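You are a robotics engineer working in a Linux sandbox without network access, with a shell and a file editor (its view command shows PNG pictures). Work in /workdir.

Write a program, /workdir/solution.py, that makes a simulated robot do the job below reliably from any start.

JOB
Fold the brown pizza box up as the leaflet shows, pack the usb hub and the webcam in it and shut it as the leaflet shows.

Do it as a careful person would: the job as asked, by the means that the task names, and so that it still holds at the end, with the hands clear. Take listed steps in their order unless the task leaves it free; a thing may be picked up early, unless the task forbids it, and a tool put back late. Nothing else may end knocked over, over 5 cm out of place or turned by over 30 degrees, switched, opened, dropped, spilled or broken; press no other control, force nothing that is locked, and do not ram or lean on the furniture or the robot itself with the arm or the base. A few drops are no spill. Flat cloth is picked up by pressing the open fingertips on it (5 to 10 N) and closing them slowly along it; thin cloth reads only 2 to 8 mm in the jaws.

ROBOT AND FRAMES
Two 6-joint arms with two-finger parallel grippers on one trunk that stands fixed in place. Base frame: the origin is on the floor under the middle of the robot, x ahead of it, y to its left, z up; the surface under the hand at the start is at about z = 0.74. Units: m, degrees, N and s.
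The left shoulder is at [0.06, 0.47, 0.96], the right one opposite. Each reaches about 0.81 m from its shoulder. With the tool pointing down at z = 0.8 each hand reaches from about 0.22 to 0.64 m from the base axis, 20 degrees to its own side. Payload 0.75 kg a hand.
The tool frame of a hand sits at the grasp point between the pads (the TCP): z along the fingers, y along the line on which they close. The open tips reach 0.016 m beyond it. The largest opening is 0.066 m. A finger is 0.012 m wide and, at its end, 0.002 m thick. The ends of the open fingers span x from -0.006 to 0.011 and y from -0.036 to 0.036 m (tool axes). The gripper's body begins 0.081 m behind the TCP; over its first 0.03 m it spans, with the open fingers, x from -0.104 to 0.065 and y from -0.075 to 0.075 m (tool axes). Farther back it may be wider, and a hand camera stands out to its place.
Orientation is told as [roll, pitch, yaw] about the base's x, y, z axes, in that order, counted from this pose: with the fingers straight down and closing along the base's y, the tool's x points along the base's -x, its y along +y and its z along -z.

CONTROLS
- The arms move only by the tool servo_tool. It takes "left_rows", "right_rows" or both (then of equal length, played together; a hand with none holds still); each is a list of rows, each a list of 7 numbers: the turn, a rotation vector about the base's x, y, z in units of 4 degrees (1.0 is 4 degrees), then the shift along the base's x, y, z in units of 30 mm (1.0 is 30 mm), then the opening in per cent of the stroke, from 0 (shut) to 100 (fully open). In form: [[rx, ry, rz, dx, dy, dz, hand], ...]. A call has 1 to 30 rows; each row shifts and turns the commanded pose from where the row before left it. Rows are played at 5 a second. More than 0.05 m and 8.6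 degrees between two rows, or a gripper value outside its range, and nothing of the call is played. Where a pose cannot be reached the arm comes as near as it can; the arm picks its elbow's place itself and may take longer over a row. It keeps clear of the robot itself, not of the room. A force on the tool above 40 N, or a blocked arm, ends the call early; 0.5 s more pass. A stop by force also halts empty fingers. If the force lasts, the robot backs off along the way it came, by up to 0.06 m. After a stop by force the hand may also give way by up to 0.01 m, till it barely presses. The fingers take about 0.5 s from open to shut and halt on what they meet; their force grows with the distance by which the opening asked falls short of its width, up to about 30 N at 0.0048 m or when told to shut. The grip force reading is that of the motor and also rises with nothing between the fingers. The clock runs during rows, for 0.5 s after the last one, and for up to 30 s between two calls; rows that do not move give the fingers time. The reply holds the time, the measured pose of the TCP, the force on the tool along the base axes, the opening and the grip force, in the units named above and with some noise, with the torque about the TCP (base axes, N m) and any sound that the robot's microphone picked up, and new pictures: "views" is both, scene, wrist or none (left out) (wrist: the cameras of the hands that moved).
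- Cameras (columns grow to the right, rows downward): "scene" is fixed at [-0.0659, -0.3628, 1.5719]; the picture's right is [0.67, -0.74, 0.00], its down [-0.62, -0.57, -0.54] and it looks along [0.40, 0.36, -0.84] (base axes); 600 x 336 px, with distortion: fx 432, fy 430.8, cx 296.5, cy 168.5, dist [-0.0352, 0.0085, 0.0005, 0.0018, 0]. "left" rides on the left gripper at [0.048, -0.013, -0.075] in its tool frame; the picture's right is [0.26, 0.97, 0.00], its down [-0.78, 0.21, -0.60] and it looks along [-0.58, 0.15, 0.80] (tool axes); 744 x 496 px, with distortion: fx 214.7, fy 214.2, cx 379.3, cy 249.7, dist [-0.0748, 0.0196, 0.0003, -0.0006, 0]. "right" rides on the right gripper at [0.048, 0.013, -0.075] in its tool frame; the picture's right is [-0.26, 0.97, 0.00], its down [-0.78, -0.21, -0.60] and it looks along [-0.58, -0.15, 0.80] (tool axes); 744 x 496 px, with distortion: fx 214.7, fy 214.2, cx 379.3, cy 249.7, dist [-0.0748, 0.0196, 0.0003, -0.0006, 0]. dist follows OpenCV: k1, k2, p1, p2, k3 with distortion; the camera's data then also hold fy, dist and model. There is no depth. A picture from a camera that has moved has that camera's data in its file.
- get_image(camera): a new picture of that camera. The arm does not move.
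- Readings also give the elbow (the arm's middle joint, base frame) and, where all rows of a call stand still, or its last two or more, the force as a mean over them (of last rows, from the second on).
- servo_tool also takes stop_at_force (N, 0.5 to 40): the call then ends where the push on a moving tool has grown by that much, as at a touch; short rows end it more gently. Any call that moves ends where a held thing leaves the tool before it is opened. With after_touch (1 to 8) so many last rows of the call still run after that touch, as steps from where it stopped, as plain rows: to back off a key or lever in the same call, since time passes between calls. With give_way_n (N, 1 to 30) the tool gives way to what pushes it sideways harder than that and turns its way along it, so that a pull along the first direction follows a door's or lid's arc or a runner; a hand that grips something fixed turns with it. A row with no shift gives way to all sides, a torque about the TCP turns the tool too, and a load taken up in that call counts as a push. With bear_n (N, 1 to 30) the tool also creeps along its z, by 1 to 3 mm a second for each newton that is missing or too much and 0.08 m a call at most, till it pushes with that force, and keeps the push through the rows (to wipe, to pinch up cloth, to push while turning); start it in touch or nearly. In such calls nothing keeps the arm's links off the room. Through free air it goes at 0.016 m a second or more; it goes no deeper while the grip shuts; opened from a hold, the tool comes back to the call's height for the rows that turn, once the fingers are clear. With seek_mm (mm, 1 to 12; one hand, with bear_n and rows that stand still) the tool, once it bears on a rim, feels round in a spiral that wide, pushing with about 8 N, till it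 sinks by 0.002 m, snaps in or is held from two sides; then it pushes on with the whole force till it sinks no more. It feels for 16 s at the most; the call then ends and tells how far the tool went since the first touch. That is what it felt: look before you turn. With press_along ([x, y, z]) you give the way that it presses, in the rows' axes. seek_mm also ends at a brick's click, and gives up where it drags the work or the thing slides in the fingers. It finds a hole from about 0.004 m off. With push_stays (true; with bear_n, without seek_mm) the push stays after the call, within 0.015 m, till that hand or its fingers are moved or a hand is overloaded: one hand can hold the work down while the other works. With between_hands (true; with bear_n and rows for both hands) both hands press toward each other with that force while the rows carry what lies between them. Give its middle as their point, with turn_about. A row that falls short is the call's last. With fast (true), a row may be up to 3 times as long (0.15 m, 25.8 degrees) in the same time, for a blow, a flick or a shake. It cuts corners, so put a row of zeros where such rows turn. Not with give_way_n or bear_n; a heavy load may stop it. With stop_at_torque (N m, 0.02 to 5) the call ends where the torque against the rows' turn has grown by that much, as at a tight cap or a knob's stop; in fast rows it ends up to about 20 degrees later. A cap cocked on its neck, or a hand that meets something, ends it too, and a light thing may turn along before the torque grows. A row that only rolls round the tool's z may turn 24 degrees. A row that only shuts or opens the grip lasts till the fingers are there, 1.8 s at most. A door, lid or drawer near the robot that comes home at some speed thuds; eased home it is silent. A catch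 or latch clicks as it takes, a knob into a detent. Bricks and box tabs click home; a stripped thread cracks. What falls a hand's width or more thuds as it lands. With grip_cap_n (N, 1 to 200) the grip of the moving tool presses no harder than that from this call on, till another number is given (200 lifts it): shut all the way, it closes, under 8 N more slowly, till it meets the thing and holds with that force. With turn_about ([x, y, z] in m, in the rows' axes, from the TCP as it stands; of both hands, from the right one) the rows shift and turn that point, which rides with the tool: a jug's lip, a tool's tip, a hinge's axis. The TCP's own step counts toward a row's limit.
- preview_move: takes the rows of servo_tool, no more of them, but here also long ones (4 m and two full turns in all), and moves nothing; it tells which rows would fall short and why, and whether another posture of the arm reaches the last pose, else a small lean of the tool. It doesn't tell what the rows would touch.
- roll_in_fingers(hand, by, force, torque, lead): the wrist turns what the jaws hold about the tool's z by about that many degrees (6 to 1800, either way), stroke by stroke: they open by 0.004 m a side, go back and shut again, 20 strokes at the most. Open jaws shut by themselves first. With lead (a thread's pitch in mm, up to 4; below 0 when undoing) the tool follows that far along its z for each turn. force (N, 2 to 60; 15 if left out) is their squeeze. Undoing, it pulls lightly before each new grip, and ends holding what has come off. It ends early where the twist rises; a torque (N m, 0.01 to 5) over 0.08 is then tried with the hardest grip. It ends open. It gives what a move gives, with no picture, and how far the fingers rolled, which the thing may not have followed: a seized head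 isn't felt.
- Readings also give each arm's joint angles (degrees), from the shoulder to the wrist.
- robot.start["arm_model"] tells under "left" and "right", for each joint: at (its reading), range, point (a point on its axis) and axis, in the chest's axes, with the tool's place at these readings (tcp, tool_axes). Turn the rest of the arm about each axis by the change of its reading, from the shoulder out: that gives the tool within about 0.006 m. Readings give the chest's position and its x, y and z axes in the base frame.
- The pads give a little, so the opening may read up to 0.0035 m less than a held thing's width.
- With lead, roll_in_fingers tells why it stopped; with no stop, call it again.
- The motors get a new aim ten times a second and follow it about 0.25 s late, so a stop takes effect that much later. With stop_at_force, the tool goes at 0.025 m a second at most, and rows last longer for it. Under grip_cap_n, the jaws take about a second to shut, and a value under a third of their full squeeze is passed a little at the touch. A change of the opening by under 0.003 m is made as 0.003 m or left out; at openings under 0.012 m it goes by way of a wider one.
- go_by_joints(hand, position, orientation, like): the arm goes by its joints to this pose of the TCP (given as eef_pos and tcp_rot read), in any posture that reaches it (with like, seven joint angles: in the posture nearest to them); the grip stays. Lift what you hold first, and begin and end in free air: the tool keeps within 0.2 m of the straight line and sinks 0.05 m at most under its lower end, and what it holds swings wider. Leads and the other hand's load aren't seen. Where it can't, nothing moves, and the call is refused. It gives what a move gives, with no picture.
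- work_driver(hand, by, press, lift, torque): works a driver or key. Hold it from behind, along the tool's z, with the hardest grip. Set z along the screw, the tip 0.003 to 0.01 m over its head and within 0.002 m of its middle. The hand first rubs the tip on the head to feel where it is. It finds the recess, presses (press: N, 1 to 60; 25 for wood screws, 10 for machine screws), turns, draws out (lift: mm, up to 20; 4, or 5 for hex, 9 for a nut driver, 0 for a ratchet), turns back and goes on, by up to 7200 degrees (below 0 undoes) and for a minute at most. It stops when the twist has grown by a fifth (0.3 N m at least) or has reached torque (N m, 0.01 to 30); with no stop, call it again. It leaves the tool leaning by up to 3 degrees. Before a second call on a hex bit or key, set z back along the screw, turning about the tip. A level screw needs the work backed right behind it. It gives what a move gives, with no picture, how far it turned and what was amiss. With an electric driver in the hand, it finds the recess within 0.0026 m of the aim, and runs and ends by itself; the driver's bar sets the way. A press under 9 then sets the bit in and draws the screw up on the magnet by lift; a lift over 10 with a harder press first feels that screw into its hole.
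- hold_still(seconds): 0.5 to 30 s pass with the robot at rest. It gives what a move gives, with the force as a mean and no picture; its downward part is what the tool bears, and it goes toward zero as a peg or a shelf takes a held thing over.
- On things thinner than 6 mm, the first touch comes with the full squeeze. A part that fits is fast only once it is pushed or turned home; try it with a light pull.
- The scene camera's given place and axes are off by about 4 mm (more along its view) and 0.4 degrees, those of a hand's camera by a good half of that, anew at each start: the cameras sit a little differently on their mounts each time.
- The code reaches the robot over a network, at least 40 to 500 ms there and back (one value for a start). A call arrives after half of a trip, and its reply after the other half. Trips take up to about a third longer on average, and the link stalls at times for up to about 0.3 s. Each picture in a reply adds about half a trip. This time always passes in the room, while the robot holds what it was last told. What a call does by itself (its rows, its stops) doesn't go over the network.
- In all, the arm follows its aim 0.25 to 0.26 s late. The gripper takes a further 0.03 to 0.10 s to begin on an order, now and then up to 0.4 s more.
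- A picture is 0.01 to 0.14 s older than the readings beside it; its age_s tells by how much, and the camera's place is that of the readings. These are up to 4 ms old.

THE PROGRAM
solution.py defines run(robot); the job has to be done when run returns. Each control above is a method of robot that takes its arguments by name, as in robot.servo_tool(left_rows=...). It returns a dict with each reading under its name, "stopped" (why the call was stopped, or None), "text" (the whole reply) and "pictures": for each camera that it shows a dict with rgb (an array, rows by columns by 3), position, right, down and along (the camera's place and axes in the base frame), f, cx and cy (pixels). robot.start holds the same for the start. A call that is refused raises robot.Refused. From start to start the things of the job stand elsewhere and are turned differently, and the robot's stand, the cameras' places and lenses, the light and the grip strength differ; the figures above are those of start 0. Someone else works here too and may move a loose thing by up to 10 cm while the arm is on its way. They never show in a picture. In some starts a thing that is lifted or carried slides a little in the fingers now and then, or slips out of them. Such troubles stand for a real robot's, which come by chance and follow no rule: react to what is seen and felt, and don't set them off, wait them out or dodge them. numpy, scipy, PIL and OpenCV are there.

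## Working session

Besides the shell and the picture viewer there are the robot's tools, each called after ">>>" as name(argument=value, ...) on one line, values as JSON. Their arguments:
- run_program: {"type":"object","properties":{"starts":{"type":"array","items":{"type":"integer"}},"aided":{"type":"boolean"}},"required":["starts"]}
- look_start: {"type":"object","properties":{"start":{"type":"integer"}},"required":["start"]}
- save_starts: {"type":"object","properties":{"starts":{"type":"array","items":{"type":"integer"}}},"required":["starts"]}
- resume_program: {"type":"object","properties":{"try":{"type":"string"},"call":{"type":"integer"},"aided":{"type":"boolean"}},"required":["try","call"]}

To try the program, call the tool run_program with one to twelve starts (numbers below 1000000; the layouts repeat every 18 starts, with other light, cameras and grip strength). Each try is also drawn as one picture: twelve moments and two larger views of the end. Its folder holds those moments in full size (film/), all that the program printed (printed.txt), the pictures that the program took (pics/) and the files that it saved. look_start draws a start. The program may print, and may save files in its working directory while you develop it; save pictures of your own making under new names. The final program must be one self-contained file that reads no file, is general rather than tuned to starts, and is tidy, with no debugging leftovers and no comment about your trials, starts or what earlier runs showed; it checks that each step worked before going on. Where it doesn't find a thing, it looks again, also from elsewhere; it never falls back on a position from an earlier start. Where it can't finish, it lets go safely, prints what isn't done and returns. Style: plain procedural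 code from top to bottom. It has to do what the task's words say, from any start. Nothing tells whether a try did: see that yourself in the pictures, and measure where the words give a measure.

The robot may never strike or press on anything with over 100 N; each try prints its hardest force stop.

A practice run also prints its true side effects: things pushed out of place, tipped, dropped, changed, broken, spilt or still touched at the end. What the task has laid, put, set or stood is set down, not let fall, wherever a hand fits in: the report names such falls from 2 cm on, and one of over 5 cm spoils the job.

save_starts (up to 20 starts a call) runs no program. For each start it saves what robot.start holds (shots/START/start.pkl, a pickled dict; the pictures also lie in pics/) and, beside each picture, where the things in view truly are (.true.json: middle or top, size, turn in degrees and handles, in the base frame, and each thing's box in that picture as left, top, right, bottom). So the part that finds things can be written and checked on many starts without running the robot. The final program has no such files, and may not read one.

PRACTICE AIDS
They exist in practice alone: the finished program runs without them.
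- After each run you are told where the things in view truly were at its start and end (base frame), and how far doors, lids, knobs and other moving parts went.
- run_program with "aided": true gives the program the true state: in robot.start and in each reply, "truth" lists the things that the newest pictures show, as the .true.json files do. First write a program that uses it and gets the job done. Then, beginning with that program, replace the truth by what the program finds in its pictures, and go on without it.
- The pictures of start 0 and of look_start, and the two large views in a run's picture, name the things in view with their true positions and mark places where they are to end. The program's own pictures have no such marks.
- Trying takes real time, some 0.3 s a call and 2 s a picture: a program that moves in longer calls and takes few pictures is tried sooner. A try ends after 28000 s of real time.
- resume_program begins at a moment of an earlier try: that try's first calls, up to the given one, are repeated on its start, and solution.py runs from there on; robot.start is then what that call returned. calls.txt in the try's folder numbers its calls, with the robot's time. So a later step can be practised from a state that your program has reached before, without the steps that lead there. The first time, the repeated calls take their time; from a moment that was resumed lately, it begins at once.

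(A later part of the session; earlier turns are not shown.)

```bash
cd /workdir/dev2; ls; cat job.py
```

```text
arm.py
build.sh
dbg.py
dry.py
ed.py
items.py
job.py
lib.py
model.py
move.py
rl.py
see.py
x1.py


# ---------------------------------------------------------------- holding and placing the box

# Where the box lies (x, y, yaw) so that both hands reach what they need for each part of the job.
SPOTS = {'side+': (0.345, 0.095, -2), 'side-': (0.39, 0.095, 0), 'front': (0.37, 0.09, -2), 'lid': (0.355, 0.045, 0)}


def lies_at(spot, within, degrees):
    return np.linalg.norm(world.x[:2] - spot[:2]) < within and abs(world.x[2] - spot[2]) < degrees


def carried(hand, goal, share):
    """A hand's aim, carried along with the box for a share of its way to a goal."""
    (tip, R), middle, change = aimed_tip(hand), np.r_[world.x[:2], 0], share * (goal - world.x[BOX])
    return dict(tip=middle + np.r_[change[:2], 0] + yawed(change[2]) @ (tip - middle), axes=yawed(change[2]) @ R)


def is_over(hand, x, y):
    return np.linalg.norm((tip_now(hand)[0] - at(x, y, 0))[:2]) < 0.02


def hold_down(hand, x, y, lean, force=13):
    """Presses the blank onto the table with both fingertips."""
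    def spot():
        return pose(x, y, 4.5, (0, lean), (0, -np.sign(lean)))
    if rig.holds[hand] != (x, y, lean) or not is_over(hand, x, y):
        aim_at(hand, spot, 54, 0.07)
        go(hand, [dict(spot(), back=0.012, speed=0.1), spot(), dict(force=(0, 0, -12), rows=3)], 0.04, see=True)
        rig.press[hand], rig.holds[hand] = press_for(hand, force), (x, y, lean)
        look(hand)
    if np.linalg.norm(tip_now(hand)[0] - spot()['tip']) > 0.025:
        raise Trouble('the blank is not under the fingers')


def drag(hand, goal):
    """The path of a hand that presses on the blank and takes it to a goal; a pull toward the shoulder lifts the hand, so it presses harder."""
    tip = aimed_tip(hand)[0]
    way, inward = carried(hand, goal, 1)['tip'] - tip, (rig.arms[hand].points[1] - tip) * (1, 1, 0)
    lead = 5.5 * way / max(np.linalg.norm(way), 0.01)
    force = lead - (rig.press[hand] + max(0, lead @ inward) / np.linalg.norm(inward)) * UP
    return [dict(carried(hand, goal, t), force=force) for t in np.linspace(0, 1, 5 + int(np.linalg.norm(way) / 0.01))] + [{}] * 2


def slide(hand, spot, brace=(0, 0, -6)):
    """Slides the blank to a spot with the hand that holds it down, and then braces it with this further force."""
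    for _ in range(4):
        way = np.linalg.norm(world.x[:2] - spot[:2])
        if way < 0.007:
            break
        goal = np.array([*spot[:2], world.x[2] + np.clip(spot[2] - world.x[2], -100 * way, 100 * way).clip(-5, 5)])
        go(hand, drag(hand, goal), see=True)
        look(hand, moved=goal)
    if not lies_at(spot, 0.015, 180):
        raise Trouble('the blank does not slide to its place')
    lag = (tip_now(hand)[0] - aimed_tip(hand)[0]) * (1, 1, 0)
    go(hand, [dict(shift=lag, force=box_way(*brace) - rig.press[hand] * UP, rows=3)])
    if np.linalg.norm(rig.reply[hand + '_contact_force']) > 26:
        go(hand, [dict(force=rig.force[hand] + 4 * UP, rows=2)])


def turning_spot(spot):
    """Where the blank can be turned to a spot's yaw without its corners reaching far out."""
    return np.array([spot[0] - 0.001 * max(abs(world.x[2]) - 5, 0), spot[1], world.x[2]])


def swing_blank(yaw, pivot):
    """The right hand swings the blank round the place where the left one holds it down, as long as it does not slip."""
    hold_down('right', 40, -165, -25)
    for _ in range(8):
        change = np.clip(yaw - world.x[2], -8, 8)
        goal = world.x[BOX] + (*(box_way(*pivot) - yawed(change) @ box_way(*pivot))[:2] / 1000, change)
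        right = drag('right', goal)
        left = [dict(axes=carried('left', goal, t)['axes'], force=(5 - rig.press['left']) * UP) for t in np.linspace(0, 1, len(right))]
        go_both(left, right, see=True)
        look(*HANDS, moved=goal)
        if abs(world.x[2] - yaw) < 3 or not is_over('right', 40, -165):
            break
    withdraw('right')


def place_blank(spot):
    """Slides and turns the blank till it lies near a spot."""
    pivot = 45 * (at(0, 55, 0)[0] < 0.33 or world.x[2] > 8), 55
    for _ in range(6):
        if lies_at(spot, 0.06, 6):
            return
        hold_down('left', *pivot, 15, 11)
        slide('left', np.r_[turning_spot(spot)[:2], spot[2]], NO_FORCE)
        if abs(world.x[2] - spot[2]) > 5:
            swing_blank(spot[2], pivot)
    raise Trouble('the blank does not turn to its place')


def leave_wall():
    go_free('right', [dict(force=NO_FORCE, rows=2), dict(grip=33, rows=2), dict(back=0.08)], 0.08, grip_cap_n=200, see=True)


def straddle_wall():
    def wall():
        return pose(0, -78, 20, (0, 0), (1, 0))
    aim_at('right', wall, 40, 0.065)
    go('right', [dict(wall(), back=0.04, speed=0.1), wall()])


def place_tray(spot):
    """Slides the tray to a spot by its rolled front wall."""
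    if lies_at(spot, 0.015, 5):
        return
    straddle_wall()
    go('right', [dict(grip=0), dict(rows=2)], grip_cap_n=20)
    for _ in range(3):
        if opening('right') > 4 and not lies_at(spot, 0.005, 3):
            go('right', [carried('right', spot, 1), dict(rows=2)], see=True)
            look('right', moved=spot)
    leave_wall()
    look('right')
    if not lies_at(spot, 0.015, 5):
        raise Trouble('the tray does not slide to its place')


def hold_tray(place, lean, force):
    """Holds the tray at a place by pressing on the top of its rolled wall."""
    def spot():
        return pose(0, -73.5, 55, (0, -lean), (0, 1))
    if rig.holds['right'] != (place, lean):
        if rig.holds['right']:
            withdraw('right')
        look('right')
        place_tray(SPOTS[place])
        aim_at('right', spot, 60, 0.04)
        go('right', [dict(spot(), back=0.008, speed=0.1), spot(), dict(force=(0, 0, -force), rows=4)], 0.04, see=True)
        rig.holds['right'] = place, lean
        look('right')
    if np.linalg.norm(tip_now('right')[0] - spot()['tip']) > 0.02:
        raise Trouble('the tray is not under the fingers')


# ---------------------------------------------------------------- starting a fold, and the side walls

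# A crease's place for the fingers, the way to its panel's edge, the panel's width, and the side for the hand's mount.
CREASES = {'side+': ((81.5, 50), (1, 0), 51, (0, 1)), 'side-': ((-81.5, 50), (-1, 0), 51, (0, 1)),
           'flap': ((0, 286.2), (0, 1), 42.3, (1, 0)), 'inner': ((-14, -139.3), (0, -1), 48.7, (1, 0))}
INBOARD = 8.5


def straddle(hinge, inboard=INBOARD, tilt=-3, gap=STROKE, **more):
    """The inner fingertip on the card so many mm short of a crease, and the hand leaning away from the outer one."""
    place, way, _, mount = CREASES[hinge]
    way = np.array(way)
    return pose(*(place - (inboard - 0.1 * max(tilt, 0)) * way), 3, -tilt * way, mount, -way, gap, **more)


def pry(hand, hinge, lean):
    """Starts a fold: the inner fingertip pins the card by the crease, the outer one nips the panel's edge, and the hand rolls.

    Tells whether the edge stayed in the jaws."""
    place, way, width, _ = CREASES[hinge]
    out, top, wide = box_way(*way), 27 if hinge == 'inner' else 24, min(STROKE, width + INBOARD + 7)

    def past_crease(finger):
        return (fingertip(hand, finger * out) - at(*place, 3)) @ out * 1000
    inboard, stations = INBOARD, []
    go_free(hand, [straddle(hinge, inboard, lean, wide, back=0.012)])
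    for _ in range(3):
        stations += [straddle(hinge, inboard, lean, wide, back=0.008, speed=0.08), straddle(hinge, inboard, lean, wide, speed=0.04)]
        go(hand, stations + [dict(force=-9 * UP, rows=3)])
        if abs(past_crease(-1) + INBOARD) < 3.5:
            break
        inboard, stations = inboard + 0.8 * (past_crease(-1) + INBOARD), [dict(force=NO_FORCE, rows=2), dict(back=0.008)]
    meet, press = width - past_crease(-1), max(11, press_for(hand, 12))
    closing = [straddle(hinge, inboard, lean, gap, grip=gap - 1) for gap in np.arange(meet, wide - 2.5, 6)[::-1]]
    go(hand, [dict(force=(3 - press) * UP)] + closing, grip_cap_n=200)
    go(hand, [dict(grip=meet - 13), dict(rows=2)], grip_cap_n=8)
    if past_crease(1) > width + 2 and rig.reply[hand + '_contact_force'][2] < 27:
        go(hand, [dict(force=rig.force[hand] - 7 * out), dict(rows=2)])
    roll = [straddle(hinge, inboard, tilt, opening(hand), grip=meet - 13, force=(0, 0, -press)) for tilt in np.linspace(0, top, 7)]
    go(hand, roll + [dict(rows=2)], 0.12)
    held, gaps = rig.reply[hand + '_gripper_force'] > 2.5, np.linspace(opening(hand), STROKE, 4)
    stations = [straddle(hinge, inboard, top, gap, grip=last, force=(0, 0, 4 - press)) for gap, last in zip([*gaps[1:], STROKE], gaps)]
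    stations += [straddle(hinge, inboard, tilt) for tilt in np.linspace(top, 0, 5)[1:]]
    go(hand, stations + [dict(force=NO_FORCE, rows=2), dict(back=0.012), dict(back=0.04, speed=0.1)], 0.16, grip_cap_n=200, see=True)
    return held


def start_fold(hand, hinge, rest):
    """Pries at a flat panel till it has been bent far enough to stay off the table, at about this angle."""
    aim_at(hand, lambda: straddle(hinge), STROKE, 0.07)
    for attempt in range(10):
        held = pry(hand, hinge, -3 - attempt % 3)
        if held:
            doubt(slot(hinge), 2, max(fold(hinge), rest))
        look(hand)
        if held:
            return
    raise Trouble('the edge of the %s panel does not come off the table' % hinge)


def side_station(side, angle, below, push=(0, 0), **more):
    """The outer fingertip so many mm below a side wall's edge; push is along the wall and square to it."""
    place, way, width, mount = CREASES[side]
    (c, s), out = heading(angle), np.array([*way, 0])
    along, square = c * out + s * UP, c * UP - s * out
    tip = (*place, 1.5) + width * along - 1.5 * square - below * (along if angle > 90 else UP)
    return pose(*tip, out[:2] * np.interp(angle, (20, 70), (8, 0)), mount, way, force=push[1] * square - push[0] * along, **more)


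def lift_side(side):
    """The outer pad bears on the raised edge of a side wall and lifts it past the angle where it could slip."""
    (_, way, width, _), rest = CREASES[side], min(fold(side), 68)
    below = min(width * math.sin(math.radians(rest)) - 0.5, 12)
    start = side_station(side, rest, below, shift=0.006 * box_way(*way))
    arc = [side_station(side, a, below, (np.interp(a, (35, 70), (7, 2)), np.interp(a, (rest, rest + 12), (0, 2.5))))
           for a in np.arange(rest + 3, 72, 4)]
    bear = side_station(side, rest, below, (7 * (rest < 45), 0), rows=5)
    go('left', [dict(start, back=0.015, speed=0.08), start, dict(rows=1), bear, dict(rows=1)] + arc, 0.04, see=True)
    look('left', **{side: max(65, fold(side))})


def overbend_side(side, most, seconds):
    """Pushes a raised side wall on, down toward the floor, and holds it there a while."""
    place, way, _, _ = CREASES[side]
    arc = [side_station(side, a, np.interp(a, (110, 140), (12, 8)), (0, 2.5)) for a in range(75, most - 8, 6)]
    go('left', arc + [side_station(side, most - 6, 8, (0, 8), rows=3)], 0.05)
    for _ in range(6):
        offset = fingertip('left', box_way(*way)) - at(*place, 1.5)
        lack = most - 2.3 - math.degrees(math.atan2(offset[2], offset @ box_way(*way))) % 360
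        if lack < 1.5:
            break
        go('left', [dict(force=rig.force['left'] - np.clip(0.6 * lack, 1.5, 4) * UP, rows=2), dict(rows=2)])
    go('left', [dict(force=rig.force['left'] + 4 * UP, rows=2)])
    wait(seconds)
    go_free('left', [side_station(side, a, 12) for a in range(most - 5, 60, -10)] + [dict(back=0.05)], 0.06, see=True)
    look('left', **{side: 88})
    look('left', **{'fear' + side[-1]: -10, 'bear' + side[-1]: -10})


def stand_up(side):
    for attempt in range(7):
        if fold(side) > 82:
            return
        if fold(side) < 25:
            start_fold('left', side, 9)
        else:
            aim_at('left', lambda: straddle(side), STROKE, 0.07)
        lift_side(side)
        if fold(side) > 45:
            overbend_side(side, 149, 10 + 3 * attempt)
        else:
            go_free('left', [dict(force=NO_FORCE, rows=2), dict(back=0.05)], 0.06, see=True)
            look('left', **{side: 8})
    raise Trouble('a side wall does not stand')


def raise_sides():
    for side, way in (('side+', 1), ('side-', -1)):
        if fold(side) < 82:
            place_blank(SPOTS[side])
            if rig.holds['left']:
                withdraw('left', 0.12)
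            hold_down('right', -15 * way, -63, -41)
            slide('right', SPOTS[side], (3 * way, 0, -6))
            stand_up(side)
            withdraw('right', 0.06)


# ---------------------------------------------------------------- the ears

EAR_LEAN = {-1: -28, 1: 12}


def ear_signs(ear):
    return (1 if '+' in ear else -1), (1 if 'bear' in ear else -1)


def ear_station(ear, angle):
    """The outer fingertip low down on its arc round an ear's crease; toward the end the jaws shut and the hand leans inward."""
    (s, e), (c, n), (along, across) = ear_signs(ear), heading(87), heading(angle)
    up, inward, onward = np.array([s * c, 0, n]), np.array([-s * n, 0, c]), np.array([0, e, 0])
    behind = across * onward - along * inward
    tip = (s * 81.5, e * 78.1, 1.5) + 14 * up + 44 * (along * onward + across * inward) + (2 + 5 * across) * behind
    gap, lean = np.interp(angle, (0, 80, 102, 130), (STROKE, 28, 28, 0)), np.interp(angle, (110, 160), (0, 24))
    return pose(*tip, (-s * lean, EAR_LEAN[e]), (0, 1), (s, 0), gap)


def ear_start(ear):
    """The station behind an ear; the outer finger comes down well clear of an ear that stands open."""
    station, out = ear_station(ear, min(fold(ear), 60) - 18), box_way(ear_signs(ear)[0], 0)
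    R, p = (frame[NAMES.index(ear)] for frame in frames_now())
    corners = p + np.array(PANELS[ear][3]) @ R[:, :2].T / 1000
    lack = np.max((corners - station['tip']) @ out) - station['grip'] / 2000 + 0.013
    return dict(station, shift=np.clip(lack, 0, 0.012) * (fold(ear) < 10) * out)


def tuck_ear(hand, ear):
    """Pushes an ear round its crease, and then sets its side wall upright again. A back ear must be square to let the back wall rise."""
    (s, e), side = ear_signs(ear), 'side' + ear[-1]
    for attempt in range(5):
        if fold(ear) > (76 if e < 0 else 88.5 - 2 * attempt):
            return
        aim_at(hand, lambda: ear_start(ear), STROKE, 0.06)
        look(hand, **{ear: fold(ear)})
        go(hand, [ear_start(ear)] + [ear_station(ear, a) for a in [*np.arange(min(fold(ear), 60) - 7, 162, 11), 162]] + [dict(rows=2)])
        lag = np.clip(aimed_tip(hand)[0] - tip_now(hand)[0], -0.008, 0.008) * (1, 1, 0)
        go(hand, [dict(shift=lag, rows=2), dict(rows=4 + 3 * e + 6 * attempt)])
        home = [ear_station(ear, angle) for angle in range(147, 55, -15)] + [dict(back=0.06)]
        nudge = [pose(s * x, e * 50, z, (0, EAR_LEAN[e]), (0, 1), (s, 0), 50) for x, z in ((100, 65), (100, 36), (79, 36), (94, 36), (94, 70))]
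< truncated lines 322-380 >
...((10, 10), (12, 14), (14, 17)):
        if opening('right') > 11 and not rig.clicked:
            go('right', [dict(force=5 * UP, grip=0, rows=3), dict(rows=3)])
        for force in (box_way(0, -out), box_way(0, -out, -down)):
            if not rig.clicked:
                go('right', [dict(force=force, grip=8.3, rows=3), dict(rows=2)])
    leave_wall()
    loosen(BOX, (0.005, 0.005, 1))
    if rig.clicked:
        doubt([slot('front'), slot('top'), slot('inner')], 1, (90, 81, 98))
        look('right')
    else:
        go_free('right', [dict(shift=box_way(0, -0.05, 0.02))], see=True)
        look(*ERRORS, front=90, top=82, inner=98)


def roll_front():
    """The far fingertip rolls the inner wall over and down while the near one backs the front wall."""
    front, curled = fold('front'), curl()
    if curled > 55:
        path = [front_station(on_inner_wall(f, 72, 42), 35, STROKE, 1) for f in np.linspace(min(front, 60) - 8, 89, 7)]
        path += [roll_station(c) for c in (80, 90, 100)]
    else:
        path = [front_station(on_inner_wall(front, curled, 40) - (22, 0), 35, 0, 1)]
        path += [front_station(on_inner_wall(front + t * (88 - front), curled + t * (40 - curled), 40), 35, 0, 1) for t in np.arange(6) / 6]
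        path += [roll_station(c) for c in range(40, 101, 10)]
    approach('right', path[0], path[0]['grip'], back=0.04)
    go('right', path, 0.05)
    go('right', [roll_station(c) for c in range(110, 131, 10)], 0.05)
    go('right', [roll_station(c) for c in range(140, 161, 10)], 0.05)


def fold_front():
    for attempt in range(9):
        rolled = fold('front') > 82 and curl() > 160
        if rolled and (rig.clicked or attempt > 4):
            withdraw('left', 0.1)
            return
        tuck_front_ears()
        if rolled:
            straddle_wall()
            seat_tabs()
        elif fold('front') > 15 or curl() > 55:
            roll_front()
            seat_tabs()
        else:
            if on_inner_wall(fold('front'), curl(), 48.7)[1] < 10:
                start_fold('right', 'inner', 7)
            raise_front()
    raise Trouble('the front wall does not lock')


# ---------------------------------------------------------------- the lid


def lid_end(back, lid):
    """Where (Y, Z) the lid's far crease is."""
    return (81.5, 1.5) + 51.1 * heading(back) + 153.6 * heading(back + lid)


def look_at_lid(**expected):
    """Measures the back wall, the lid and the flap together, with every camera."""
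    look(*ERRORS, **{'back': fold('back'), 'lid': fold('lid'), 'flap': fold('flap'), **expected})


def flap_edge(back, lid):
    tilt = back + lid + fold('flap')
    return lid_end(back, lid) + 42.3 * heading(tilt) + 1.5 * heading(tilt - 90)


def ramp_station(back, lid, slack, away=0):
    """The left hand's far fingertip under the flap, so many mm in from its edge."""
    point = flap_edge(back, lid) - slack * heading(max(55, back + lid + fold('flap')))
    return pose(0, *(point + (away - 2, 0)), (0, 30), (1, 0), (0, 1), 46)


def lift_lid():
    """Lifts flap, lid and back wall on the ramp of a finger's pad; till the finger fits well under the flap, only part of the way.

    The fingertip draws outward as it lifts, for an inward rub would bend the lid's crease instead of the back wall's."""
    back, lid = max(fold('back'), 0), max(fold('lid'), 0)
    slack = min((flap_edge(back, lid)[1] - 2.5) / heading(55)[1], 25)
    most, last = (min(92, 96 - lid), slack - 7) if slack > 16 else (40, slack + 6)
    angles = np.r_[back + np.array([0, 1, 2, 4, 7, 10]), np.arange(most, back + 12, -5)[::-1]]
    path = [ramp_station(b, lid + min(b - back, 6 if slack > 16 else 9), np.interp(b, (back + 12, most), (slack, last))) for b in angles]
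    start = ramp_station(back, lid, slack, 12)
    settle('left', start, box_way(0, 0.006, 0.002))
    go('left', [start] + path[:7], 0.05)
    go('left', path[7:] + [dict(rows=10 if slack > 16 else 3)], 0.1)
    home = [station for station, b in zip(path, angles) if b > 0.3 * most][::-2]
    go_free('left', home + [dict(shift=box_way(0, 0.03, -0.005)), dict(back=0.04)], see=True)
    look_at_lid(back=0.55 * most - 15, lid=max(lid, 4))


def raise_lid():
    hold_tray('lid', 28, 18)
    for _ in range(7):
        if fold('back') > 18:
            withdraw('right', 0.04)
            return
        if flap_edge(fold('back'), fold('lid'))[1] < 12:
            start_fold('left', 'flap', 8)
        lift_lid()
    raise Trouble('the lid does not rise')


def corner_station(back, lid, down=0, forward=0):
    """The left hand astride the lid's crease: one fingertip on the lid and, from about 65 degrees on, the other behind the back wall."""
    inward = heading(back + lid + 90)
    front = lid_end(back, lid) - np.interp(back + lid, (94, 110), (20, 96)) * heading(max(back + lid, 60)) - 2.5 * inward
    span, lean = (83.5, 40) - front, np.interp(back + lid, (45, 110, 140), (55, 45, 38))
    lean = min(lean, math.degrees(math.atan2(-span[1], span[0]))) if lid > 45 else lean
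    return pose(0, *front, (0, lean), (1, 0), (0, -1), min(STROKE, np.linalg.norm(span)), force=(0, *(down * inward - (forward, 0))))


def tip_lid(most):
    """Pushes the lid from behind till the back wall stands and the lid's crease is bent by this angle."""
    def start():
        return corner_station(fold('back') - 8, fold('lid'))
    aim_at('left', start, STROKE, 0.05, ('right', 'scene'))
    back, lid = fold('back'), fold('lid')
    rise = [corner_station(b, lid + 10 * (b - back) / (90 - back), 1) for b in np.arange(back, 90, 6)]
    go('left', [start()] + rise + [corner_station(90, a, 1.5) for a in np.arange(most, lid + 8, -4)[::-1]] + [dict(rows=2)], 0.05)
    doubt([slot('back'), slot('lid')], (1, 4), (90, most))


def let_lid_back(lid):
    go_free('left', [corner_station(90 - 52 * t, lid + (24 - lid) * t) for t in np.linspace(0.1, 1, 10)] + [dict(back=0.05)], 0.12, see=True)
    look_at_lid(back=46, lid=32)


def stand_lid():
    """Bends the back wall and the lid till the lid stays about upright."""
    hold_tray('lid', 40, 14)
    for _ in range(3):
        if fold('back') + fold('lid') > 62:
            return
        tip_lid(58)
        wait(5)
        let_lid_back(58)
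    raise Trouble('the lid does not stand')


def on_lid(point, **folds):
    """A place on the flat blank's lid, in mm, and the lid's axes, in the base frame."""
    R, p = (frame[NAMES.index('lid')] for frame in frames_now(**folds))
    return p + R @ point / 1000, R


def pinch_station(hinge, angle, **more):
    """The jaws across a wing or the flap of the raised lid; as the flap folds, the lid leans back."""
    if hinge == 'flap':
        crease, R = on_lid((10, 286.2, 0), back=fold('back') - 0.1 * angle, lid=fold('lid') - 0.1 * angle)
        out, along, radius, tilt, mount = R[:, 1], -R[:, 0], 0.022, heading(65), -1
    else:
        side = 1 if '+' in hinge else -1
        crease, R = on_lid((77 * side, 252, 0))
        out, along, radius, tilt, mount = side * R[:, 0], R[:, 1], 0.034, heading(22), 1
    panel = heading(angle) @ (out, R[:, 2])
    return dict(tip=crease + radius * panel, axes=axes_of(-tilt @ (along, panel), mount * panel), **more)


def rise_over_lid():
    """Moves the left hand along the lid till it is beyond its end, and then toward its middle."""
    end, R = on_lid((0, 350, 0))
    across, along, _ = (end - aimed_tip('left')[0]) @ R
    go_free('left', [dict(shift=max(0, along) * R[:, 1]), dict(shift=0.7 * across * R[:, 0])], 0.12, see=True)


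def pinch_over(hinge, most, seconds):
    """Pinches a wing or the flap and turns it about its crease."""
    loosen([slot('back'), slot('lid')], 2)
    aim_at('left', lambda: pinch_station(hinge, fold(hinge)), 46, np.interp(fold('back') + fold('lid'), (76, 90), (0.06, 0.03)), ('right',))
    rest, end = fold(hinge), 0.62 * (most - 15)
    go_free('left', [pinch_station(hinge, rest, back=0.03)], 0.08)
    go('left', [pinch_station(hinge, rest), dict(grip=0, rows=1), dict(rows=1)])
    go('left', [pinch_station(hinge, a) for a in np.arange(most, rest + 3, -6)[::-1]] + [dict(rows=3)], 0.2)
    wait(seconds)
    home = [pinch_station(hinge, a) for a in np.linspace(most, end, 10)]
    go_free('left', home + [dict(grip=26, rows=2), dict(back=0.05, speed=0.08)], 0.2)
    if hinge == 'flap':
        go_free('left', [dict(shift=0.08 * UP)], 0.12, see=True)
    else:
        rise_over_lid()
    look_at_lid(**{'back': fold('back') - 12 * (hinge == 'flap'), 'flap': fold('flap') * (fold('flap') > 30), hinge: end})


def fold_wings_and_flap():
    stand_lid()
    for wing, x in (('wing+', 70), ('wing-', -70)):
        for attempt in range(3):
            if fold(wing) < 82:
                if wing == 'wing-':
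                    approach('left', dict(pinch_station(wing, 60), tip=on_lid((x, 335, 60))[0]), 46, back=0)
                pinch_over(wing, 158 + 2 * attempt, 15 + 7 * attempt)
        if fold(wing) < 78:
            raise Trouble('a wing does not stay folded')
    for _ in range(3):
        if fold('flap') > 45:
            return
        pinch_over('flap', 118, 0.5)
    raise Trouble('the flap does not stay folded')


def blade_station(lid, flap, push=0):
    """The right hand's shut fingertips on the outer face of the flap."""
    along, inward = heading(90 + lid + flap), heading(180 + lid + flap)
    return pose(0, *(lid_end(90, lid) + 23 * along - 2 * inward), (0, -48), (1, 0), grip=0, force=(0, *(push * inward)))


def tuck_flap():
    """The left hand lowers the lid while the right one bends the flap in behind the front wall."""
    withdraw('right', 0.06)
    approach('right', blade_station(fold('lid'), fold('flap')), 0, back=0.045, see=True)
    held = fold('lid')
    look('right', lid=held + 2, flap=fold('flap'))
    lid, flap = fold('lid'), fold('flap')
    go_free('right', [dict(blade_station(lid, flap), back=0.012)], 0.06)
    go('right', [blade_station(lid, flap)], 0.04)
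    for first, last in (((lid, flap, 0, 1.5), (68, 105, 4.5, 2.5)), ((68, 105, 4.5, 2.5), (80, 100, 4.5, 4))):
        rows = np.linspace(first, last, 12)
        go_both([corner_station(90, angle + held - lid, down, push) for angle, _, push, down in rows] + [{}] * 2,
                [blade_station(angle, bend, push) for angle, bend, push, _ in rows] + [{}] * 2)
    go_both([corner_station(90, 82, 4, push) for push in (3.5, 2.5, 1.5, 0.5)],
            [dict(force=NO_FORCE, rows=2), dict(shift=box_way(0, -0.01, 0.002), rows=2), dict(shift=box_way(0, -0.03, 0.02), rows=3)], see=True)
    look('right', lid=88, flap=90)


def is_shut():
    return fold('back') + fold('lid') > 174 and min(fold('flap'), fold('wing+'), fold('wing-')) > 75


def shut_lid():
    for _ in range(4):
        hold_tray('lid', 40, 14)
        approach('left', dict(corner_station(fold('back') - 8, fold('lid')), shift=0.12 * UP), STROKE, back=0.06)
        tip_lid(62)
        tuck_flap()
        if fold('flap') < 70:
            let_lid_back(70)
            continue
        go('left', [corner_station(90, a, 8) for a in range(83, 93, 2)] + [dict(rows=5)], 0.04)
        go_free('left', [dict(force=NO_FORCE, rows=2), dict(shift=(0, 0.004, 0.03), grip=STROKE), dict(shift=(0, 0.03, 0.08))], 0.04)
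        park('right')
        wait(10)
        look(*ERRORS, back=88, lid=92)
        if is_shut():
            return
    raise Trouble('the lid does not stay shut')


# ---------------------------------------------------------------- the job


def connect(robot):
    rig.robot, rig.reply = robot, robot.start
    world.x, world.cov = np.zeros(len(SPREAD)), np.diag(SPREAD ** 2)
    for hand in HANDS:
        rig.arms[hand] = read_chain(robot.start, hand)
        rig.command[hand], rig.grip[hand], rig.bias[hand], rig.holds[hand] = read_pose(hand), opening(hand), np.zeros(6), None
        resync(hand)
    for name in ERRORS:
        world.white[name] = table_colour(robot.start['pictures'][name])
    for view in views_of(*HANDS):
        seat_camera(view)


def survey():
    """Finds the blank, and lets each hand learn its own errors from it."""
    for attempt in range(3):
        world.x[:2] = 0.35, 0.1
        share, spot = find_box(views_of(*ERRORS), range(-180, 180, 3))
        if share > 0.5:
            break
        hover('left', (0.32, 0.42 - 0.12 * attempt, 1.0), (1, 0, 0))
        hover('right', LOOKOUTS[attempt], (1, 0, 0))
    else:
        raise Trouble('the blank is not to be seen')
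    doubt(BOX, (0.02, 0.02, 4), spot)
    estimate(views_of('scene'))
    hover('right', LOOKOUTS[0], (1, 0, 0))
    hover('left', (np.clip(world.x[0] + 0.02, 0.3, 0.45), max(world.x[1] + 0.1, 0.17), 0.95), (1, 0, 0), see=True)
    for hand in HANDS:
        estimate(views_of(hand), searched=True)
    look(*ERRORS)


def try_move(hand, station, **options):
    try:
        go_free(hand, [station], 0.06, **options)
    except Trouble:
        resync(hand)


def back_off():
    """Sets down what a hand carries, opens the hands and lifts them clear."""
    for hand in HANDS:
        resync(hand)
        if rig.grip[hand] == 0 and opening(hand) > 12:
            try_move(hand, dict(shift=UP * min(0, TABLE + 0.007 - tip_now(hand)[0][2])), stop_at_force=15)
        try_move(hand, dict(grip=min(STROKE, opening(hand) + 14), rows=4), grip_cap_n=200)
        try_move(hand, dict(back=0.04))
        try_move(hand, dict(shift=UP * np.clip(0.93 - tip_now(hand)[0][2], 0, 0.12)))


STEPS = [('find the blank', survey, ()), ('make room to fold', make_room, ()),
         ('raise the side walls', raise_sides, ('side+', 'side-')), ('tuck the front ears in', tuck_front_ears, ('fear+', 'fear-')),
         ('fold the front wall', fold_front, ('front', 'top', 'inner')), ('tuck the back ears in', tuck_back_ears, ('bear+', 'bear-')),
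         ('raise the lid', raise_lid, ('back', 'lid')), ('pack the usb hub and the webcam', pack, ()),
         ('fold the wings and the flap', fold_wings_and_flap, ('back', 'lid', 'wing+', 'wing-', 'flap')),
         ('shut the lid', shut_lid, ('back', 'lid', 'flap'))]


def persist(step, hinges):
    """Does a step; after trouble the hands back off, the box is measured anew, and the step is taken up again."""
    for tries_left in (2, 1, 0):
        try:
            return step()
        except Trouble:
            back_off()
            if not tries_left:
                raise
        if step is not survey:
            hover('right', LOOKOUTS[0], (1, 0, 0))
            hover('left', (0.38, 0.26, 1.03), (1, 0, 0), see=True)
            loosen([slot(hinge) for hinge in hinges], 30)
            look(*ERRORS, **{hinge: fold(hinge) for hinge in hinges})


def run(robot):
    connect(robot)
    for index, (_, step, hinges) in enumerate(STEPS):
        try:
            persist(step, hinges)
        except Trouble as reason:
            print('Stopped, because %s. Not done: %s.' % (reason, '; '.join(name for name, _, _ in STEPS[index:])))
            return
    park('left')
    print('The box is folded, packed and shut.')
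```

```bash
cd /workdir/dev2; cat move.py; cat model.py
```

```text
# ---------------------------------------------------------------- moving the hands

FRICTION = np.radians([0.15, 0.72, 0.32, 0.18, 0.25, 0.18])
STIFFNESS = np.array([50.0, 230.0, 200.0, 40.0, 150.0, 30.0])
DRAG = 9.0
NO_FORCE = np.zeros(3)
PARK = {'left': ((0.30, 0.46, 0.97), (0.4, -1, 0)), 'right': ((0.32, -0.25, 0.95), (0.4, 1, 0))}


def resync(hand):
    """Begins anew from where a hand is."""
    rig.aim[hand], rig.way[hand], rig.force[hand] = read_joints(hand), np.zeros(6), NO_FORCE


def tip_at(hand, q):
    """The point between the fingertips' ends and the tool's axes, as they truly are at these joint readings."""
    p, R, _ = true_tool(hand, q)
    return p + R @ TIP, R


def tip_now(hand):
    return tip_at(hand, read_joints(hand))


def aimed_tip(hand):
    return tip_at(hand, rig.aim[hand])


def fingertip(hand, side):
    """Where the fingertip on this side of a hand is."""
    tip, R = tip_now(hand)
    return tip + R[:, 1] * np.sign(R[:, 1] @ side) * opening(hand) / 2000


def joints_for(hand, tip, R, q):
    """Joint readings near q that truly put the fingertips at this pose, and how far (m) they miss it."""
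    shoulder, e = rig.arms[hand].points[1], world.x[ERRORS[hand]]
    stand = from_rotvec(e[6:9])
    p = shoulder + stand.T @ (tip - R @ TIP - shoulder - e[9:12] - e[21:24])
    q, miss = inverse(hand, p, stand.T @ from_rotvec(-e[18:21]) @ R, q + e[:6])
    return q - e[:6], miss


def posture_for(hand, tip, R):
    """Joint readings for a pose with the elbow up and the wrist bent the usual way, or None."""
    arm, wrist = rig.arms[hand], tip - 0.216 * R[:, 2]
    q = np.array([math.atan2(*(wrist - arm.points[1])[1::-1]) * arm.axes[0, 2], 0.4, 1.7, 0.0, 0.0, 0.0])
    for _ in range(8):
        _, _, J, points = forward(hand, q)
        levers = np.cross(J[3:, :3].T, points[4] - points[:3]).T
        q[:3] += np.clip(np.linalg.lstsq(levers, wrist - points[4], rcond=None)[0], -0.4, 0.4)
    _, straight, J, _ = forward(hand, q)
    sense = np.sign(straight.T @ J[3:, 3:])
    q[3:] = Rotation.from_matrix(straight.T @ R).as_euler('ZYZ') * (sense[2, 0], sense[1, 1], sense[2, 2])
    q, miss = joints_for(hand, tip, R, np.clip(q, *arm.limits.T))
    return q if miss < 0.001 and q[4] > math.radians(12) else None


def commands_along(hand, path):
    """Poses to command for a list of (joints, force on the work, opening); each joint is led by its friction and its load."""
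    poses = []
    for q, force, grip in path:
        rig.way[hand] = np.clip(rig.way[hand] + (q - rig.aim[hand]) / np.radians(0.15), -1, 1)
        load = forward(hand, q)[2][:3].T @ force / STIFFNESS
        poses.append((*forward(hand, q + rig.way[hand] * FRICTION - rig.bias[hand] + load)[:2], grip))
        rig.aim[hand], rig.force[hand], rig.grip[hand] = q, force, grip
    return poses


def row_to(hand, p, R, grip):
    """The row that takes the commanded pose toward this one, as far as one row may."""
    shift, swing = p - rig.command[hand][0], rotvec(R @ rig.command[hand][1].T)
    share = 1 / max(1, np.linalg.norm(shift) / 0.048, np.linalg.norm(swing) / 0.147)
    rig.command[hand] = rig.command[hand][0] + share * shift, from_rotvec(share * swing) @ rig.command[hand][1]
    return [float(v) for v in (*np.degrees(share * swing) / 4, *share * shift / 0.03, np.clip(100 * grip / STROKE, 0, 100))]


def play(paths, see=False, **options):
    """Plays a path for one hand or for both. It goes on where something has only left the jaws; any other stop is trouble.

    A stop sets both hands' commands to where they are, so a hand that stood by has to take up its push again."""
    total = max(len(path) for path in paths.values())
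    poses = {hand: commands_along(hand, path + path[-1:] * (total - len(path))) for hand, path in paths.items()}
    done = 0
    while done < total:
        count, before = math.ceil((total - done) / math.ceil((total - done) / 30)), dict(rig.command)
        rows = {hand + '_rows': [row_to(hand, *target) for target in poses[hand][done:done + count]] for hand in paths}
        try:
            rig.reply = rig.robot.servo_tool(**rows, views='wrist' if see and done + count == total else 'none', **options)
        except rig.robot.Refused as refusal:
            rig.command = before
            raise Trouble('a move was refused: %s' % refusal)
        rig.clicked = rig.clicked or 'click' in rig.reply['text']
        stop, short = rig.reply['stopped'], re.search(r'out of reach.*?row (\d+)', rig.reply['text'])
        if stop:
            rig.command = {hand: read_pose(hand) for hand in HANDS}
            if 'left the tool' not in stop:
                raise Trouble('a move was cut short: ' + stop)
            for hand in set(HANDS) - set(paths):
                go(hand, [dict(rows=2)])
            row = re.search(r'row (\d+)', stop)
            count = max(1, min(int(row[1]) - 1 if row else count, total - done - 1))
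        elif short:
            rig.command.update({hand: poses[hand][done + int(short[1]) - 1][:2] for hand in paths})
            raise Trouble('a place is out of reach')
        done += count


def line(hand, stations, speed):
    """A path through stations, which are dicts with any of these keys.

    tip, axes: the pose; back, shift: an offset from it along the fingers or in the base frame; force: the push on the work;
    grip: the opening in mm; rows, speed: how long the stretch takes at least; swing: straight in the joints, not in space."""
    q, force, grip = rig.aim[hand], rig.force[hand], rig.grip[hand]
    (tip, R), path = aimed_tip(hand), []
    for station in stations:
        to_R = station.get('axes', R)
        to_tip = np.array(station.get('tip', tip), float) - station.get('back', 0) * to_R[:, 2] + station.get('shift', 0)
        to_force, grip = np.array(station.get('force', force), float), station.get('grip', grip)
        swing, too_far = rotvec(to_R @ R.T), Trouble('the %s hand cannot reach %s' % (hand, np.round(to_tip, 3)))
        if station.get('swing'):
            goal = posture_for(hand, to_tip, to_R)
            if goal is None:
                raise too_far
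            count = math.ceil(max(np.linalg.norm(to_tip - tip) / 0.03, np.linalg.norm(swing) / 0.11, np.abs(goal - q).max() / 0.13, 1))
            path += [(q + (goal - q) * k / count, to_force, grip) for k in range(1, count + 1)]
            q = goal
        else:
            length = max(np.linalg.norm(to_tip - tip), 0.2 * np.linalg.norm(swing))
            count = max(station.get('rows', 1), math.ceil(length / station.get('speed', speed) * 5))
            for t in np.arange(1, count + 1) / count:
                q, miss = joints_for(hand, tip + t * (to_tip - tip), from_rotvec(t * swing) @ R, q)
                if miss > 0.002 or q[4] < math.radians(8):
                    raise too_far
                path.append((q, force + t * (to_force - force), grip))
        tip, R, force = to_tip, to_R, to_force
    return path


def go(hand, stations, speed=0.06, **options):
    """A move that ends in touch with the work."""
    play({hand: line(hand, stations, speed)}, **options)


def go_free(hand, stations, speed=0.1, **options):
    """A move that ends in free air; what the joints then lack of their aim is taken into the next commands."""
    go(hand, stations, speed, **options)
    rig.bias[hand] = rig.bias[hand] + read_joints(hand) - rig.aim[hand]
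    rig.aim[hand], rig.holds[hand] = read_joints(hand), None


def go_both(left, right, **options):
    """Moves both hands together, a row for each station."""
    play({'left': line('left', left, 1), 'right': line('right', right, 1)}, **options)


def wait(seconds):
    rig.reply = rig.robot.hold_still(seconds=seconds)


def withdraw(hand, back=0.08):
    go_free(hand, [dict(force=NO_FORCE, rows=2), dict(back=0.015, speed=0.05), dict(back=back - 0.015)], 0.12)


def approach(hand, station, grip, back=0.07, **options):
    """Swings a hand to a place on the line of this station's fingers, short of it."""
    if rig.holds[hand]:
        withdraw(hand)
    go_free(hand, [dict(station, swing=True, back=back, grip=grip, force=NO_FORCE)], **options)


def settle(hand, station, offset):
    """Brings a hand near a station, and then the rest of the way in the direction in which it is to go on."""
    approach(hand, dict(station, shift=2 * offset), station['grip'], back=0.03)
    go_free(hand, [dict(station, shift=2 * offset), dict(station, shift=offset)], 0.05)


def axes_of(pointing, mount):
    """Tool axes with the fingers along pointing; the hand's mount lies toward mount, and its camera looks that way."""
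    z = np.asarray(pointing, float) / np.linalg.norm(pointing)
    y = np.cross(mount, z)
    y /= np.linalg.norm(y)
    return np.array([np.cross(y, z), y, z]).T


def hover(hand, tip, mount, **options):
    approach(hand, dict(tip=tip, axes=axes_of(-UP, mount)), STROKE, back=0, **options)


def park(hand):
    hover(hand, *PARK[hand])


def box_way(x, y, z=0):
    """A direction in the box's frame, in the base frame."""
    return yawed(world.x[2]) @ (x, y, z)


def at(x, y, z):
    """A place in the box's frame, in the base frame."""
    return np.array([*world.x[:2], TABLE]) + box_way(x, y, z) / 1000


def pose(x, y, z, lean, mount, finger=None, gap=STROKE, **more):
    """A station in the box's frame, with degrees of lean toward X and Y, and the side of the hand's mount.

    With finger, the place is that of the fingertip on that side, at an opening of gap mm."""
    R = axes_of(-box_way(*np.tan(np.radians(lean)), 1), box_way(*mount))
    tip = at(x, y, z)
    if finger is not None:
        tip = tip - np.sign(R[:, 1] @ box_way(*finger)) * R[:, 1] * gap / 2000
        more.setdefault('grip', gap)
    if 'force' in more:
        more['force'] = box_way(*more['force'])
    return dict(tip=tip, axes=R, **more)


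def aim_at(hand, station, grip, back, cameras=()):
    """Brings a hand before a station, given as a function of the estimate, till a look finds the box still there."""
    for _ in range(4):
        aimed = station()
        approach(hand, aimed, grip, back, see=True)
        look(hand, *cameras)
        if np.linalg.norm(station()['tip'] - aimed['tip']) < 0.015:
            return
    raise Trouble('the box does not stay in its place')


def press_for(hand, force):
    """The downward push to command so that a hand which has just come down on something bears on it with this force."""
    return float(np.clip(0.75 * (force + DRAG - rig.reply[hand + '_contact_force'][2]), -8, 8) - rig.force[hand][2])
"""Folds a pizza box as its leaflet shows, packs a usb hub and a webcam in it, and shuts it.

The box's frame has its origin in the middle of the floor, X away from the robot and Y toward the lid.
Places on the box are in mm; folds are in degrees, 0 when flat. A crease springs back, so each is bent well beyond its goal.
"""
import itertools
import math
import re
from types import SimpleNamespace

import cv2
import numpy as np
from scipy.optimize import minimize
from scipy.spatial.transform import Rotation

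TABLE = 0.74
CARD = 0.003
PLATFORM = (0.177, 0.835)  # x and z of the upper edge of the platform that the robot stands on
UP = np.array([0.0, 0.0, 1.0])


class Trouble(Exception):
    """A step could not be done."""


# ---------------------------------------------------------------- geometry


def rotvec(R):
    return Rotation.from_matrix(R).as_rotvec()


def spin(axis, radians):
    x, y, z = axis
    K = np.array([[0, -z, y], [z, 0, -x], [-y, x, 0]])
    return np.eye(3) + math.sin(radians) * K + (1 - math.cos(radians)) * K @ K


def from_rotvec(v):
    size = np.linalg.norm(v)
    return spin(v / max(size, 1e-12), size)


def yawed(degrees):
    return spin(UP, math.radians(degrees))


def heading(degrees):
    return np.array([math.cos(math.radians(degrees)), math.sin(math.radians(degrees))])


def block(x0, x1, y0, y1, *heights):
    return list(itertools.product((x0, x1), (y0, y1), heights))


# ---------------------------------------------------------------- the box's model


def mirrored(half):
    return half + [(-x, y) for x, y in half[::-1]]


def make_panels():
    """Panel: parent, a point of its crease, the crease's axis and its outline, in mm on the flat blank."""
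    panels = {'base': (None, (0, 0), (1, 0), mirrored([(81.5, -81.5), (81.5, 81.5)]))}
    panels['front'] = ('base', (0, -81.5), (-1, 0), mirrored([(82, -133.5), (82, -81.5)]))
    panels['top'] = ('front', (0, -132.6), (-1, 0), mirrored([(78.5, -139.3), (78.5, -133.5)]))
    panels['inner'] = ('top', (0, -139.3), (-1, 0),
                       mirrored([(27, -188), (28.5, -191), (60, -191), (61.5, -188), (75, -188), (78.5, -139.3)]))
    panels['back'] = ('base', (0, 81.5), (1, 0), mirrored([(82, 81.5), (82, 133.5)]))
    panels['lid'] = ('back', (0, 132.6), (1, 0), mirrored([(77.3, 133.5), (77.3, 286.2)]))
    panels['flap'] = ('lid', (0, 286.2), (1, 0), mirrored([(72, 286.2), (60.5, 328.5)]))
    for tag, s in (('+', 1), ('-', -1)):
        def flip(points):
            return [(s * x, y) for x, y in points][::s]
        panels['side' + tag] = ('base', (81.5 * s, 0), (0, -s), flip([(81.5, -78.3), (132.5, -78.3), (132.5, 78.3), (81.5, 78.3)]))
        panels['fear' + tag] = ('side' + tag, (0, -78.1), (-1, 0),
                                flip([(84.7, -138.3), (120, -138.3), (130.5, -119), (130.5, -78.3), (84.7, -78.3)]))
        panels['bear' + tag] = ('side' + tag, (0, 78.1), (1, 0),
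                                flip([(84.7, 78.3), (130.5, 78.3), (130.5, 117.5), (120.5, 136.5), (84.7, 136.5)]))
        panels['wing' + tag] = ('lid', (77 * s, 0), (0, -s),
                                flip([(77.3, 139.3), (80, 139.5), (94, 146), (107.5, 161), (120, 187), (120, 263.5), (77.3, 280)]))
    return panels


PANELS = make_panels()
NAMES = list(PANELS)
HINGES = NAMES[1:]
SLOTS = [[(x0, -77.6), (x0, -73), (x1, -73), (x1, -77.6)] for x0, x1 in ((26.3, 62.7), (-62.7, -26.3))]


def flat_labels():
    """A map of the flat blank in half millimetres that holds each panel's index, else -1."""
    labels = np.full((1100, 600), -1, np.int32)
    shapes = [(i, PANELS[n][3]) for i, n in enumerate(NAMES)] + [(-1, s) for s in SLOTS]
    for i, outline in shapes:
        cv2.fillPoly(labels, [np.round((np.array(outline) + (150, 200)) * 2).astype(np.int32)], i)
    return labels


LABELS = flat_labels()


def label_at(x, y):
    return LABELS[np.clip(y * 2000 + 400.5, 0, 1099).astype(int), np.clip(x * 2000 + 300.5, 0, 599).astype(int)]


def edge_samples(step=5.0):
    """Points along all outlines: panel, place, direction, and the panel across the crease (or -1)."""
    rows = []
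    shapes = [(i, PANELS[n][3]) for i, n in enumerate(NAMES)] + [(0, s if s[0][0] < s[2][0] else s[::-1]) for s in SLOTS]
    for i, outline in shapes:
        for a, b in zip(np.array(outline, float), np.roll(np.array(outline, float), -1, 0)):
            length = np.linalg.norm(b - a)
            if length < 8:
                continue
            n = max(1, int((length - 4) / step))
            for t in 2 + (np.arange(n) + 0.5) / n * (length - 4):
                rows.append([i, *(a + (b - a) * t / length) / 1000, *(b - a) / length])
    rows = np.array(rows)
    panel, place, along = rows[:, 0].astype(int), rows[:, 1:3], rows[:, 3:5]
    across = label_at(*(place + 0.001 * np.c_[along[:, 1], -along[:, 0]]).T)
    joined = [k >= 0 and (PANELS[NAMES[k]][0] == NAMES[i] or PANELS[NAMES[i]][0] == NAMES[k]) for i, k in zip(panel, across)]
    return panel, place, along, np.where(joined, across, -1)


def descends(name, hinge):
    return name == hinge or (name != 'base' and descends(PANELS[name][0], hinge))


EDGE_PANEL, EDGE_PLACE, EDGE_ALONG, EDGE_ACROSS = edge_samples()
CARRIES = np.array([[descends(name, hinge) for hinge in HINGES] for name in NAMES])


def panel_frames(box, angles):
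    """For each panel the turn and shift that take its flat mid-plane to its place in the base frame."""
    frames = {'base': (yawed(box[2]), np.array([box[0], box[1], TABLE + CARD / 2]))}
    for name in HINGES:
        parent, point, axis, _ = PANELS[name]
        R, p = frames[parent]
        bend = spin((*axis, 0), math.radians(angles[name]))
        point = np.array([*point, 0]) / 1000
        frames[name] = (R @ bend, p + R @ (point - bend @ point))
    return np.array([frames[n][0] for n in NAMES]), np.array([frames[n][1] for n in NAMES])


def cast(frames, origin, rays):
    """The first panel that each ray meets, and after how many ray lengths."""
    Rs, ps = frames
    o = np.einsum('kji,kj->ik', Rs, origin - ps)[..., None]
    d = (Rs.transpose(2, 0, 1).reshape(-1, 3) @ rays.T).reshape(3, len(Rs), -1)
    t = -o[2] / (d[2] + 1e-12)
    t[(label_at(*(o[:2] + t * d[:2])) != np.arange(len(Rs))[:, None]) | (t <= 0)] = np.inf
    reach = t.min(0)
    return np.where(reach < np.inf, t.argmin(0), -1), reach
```

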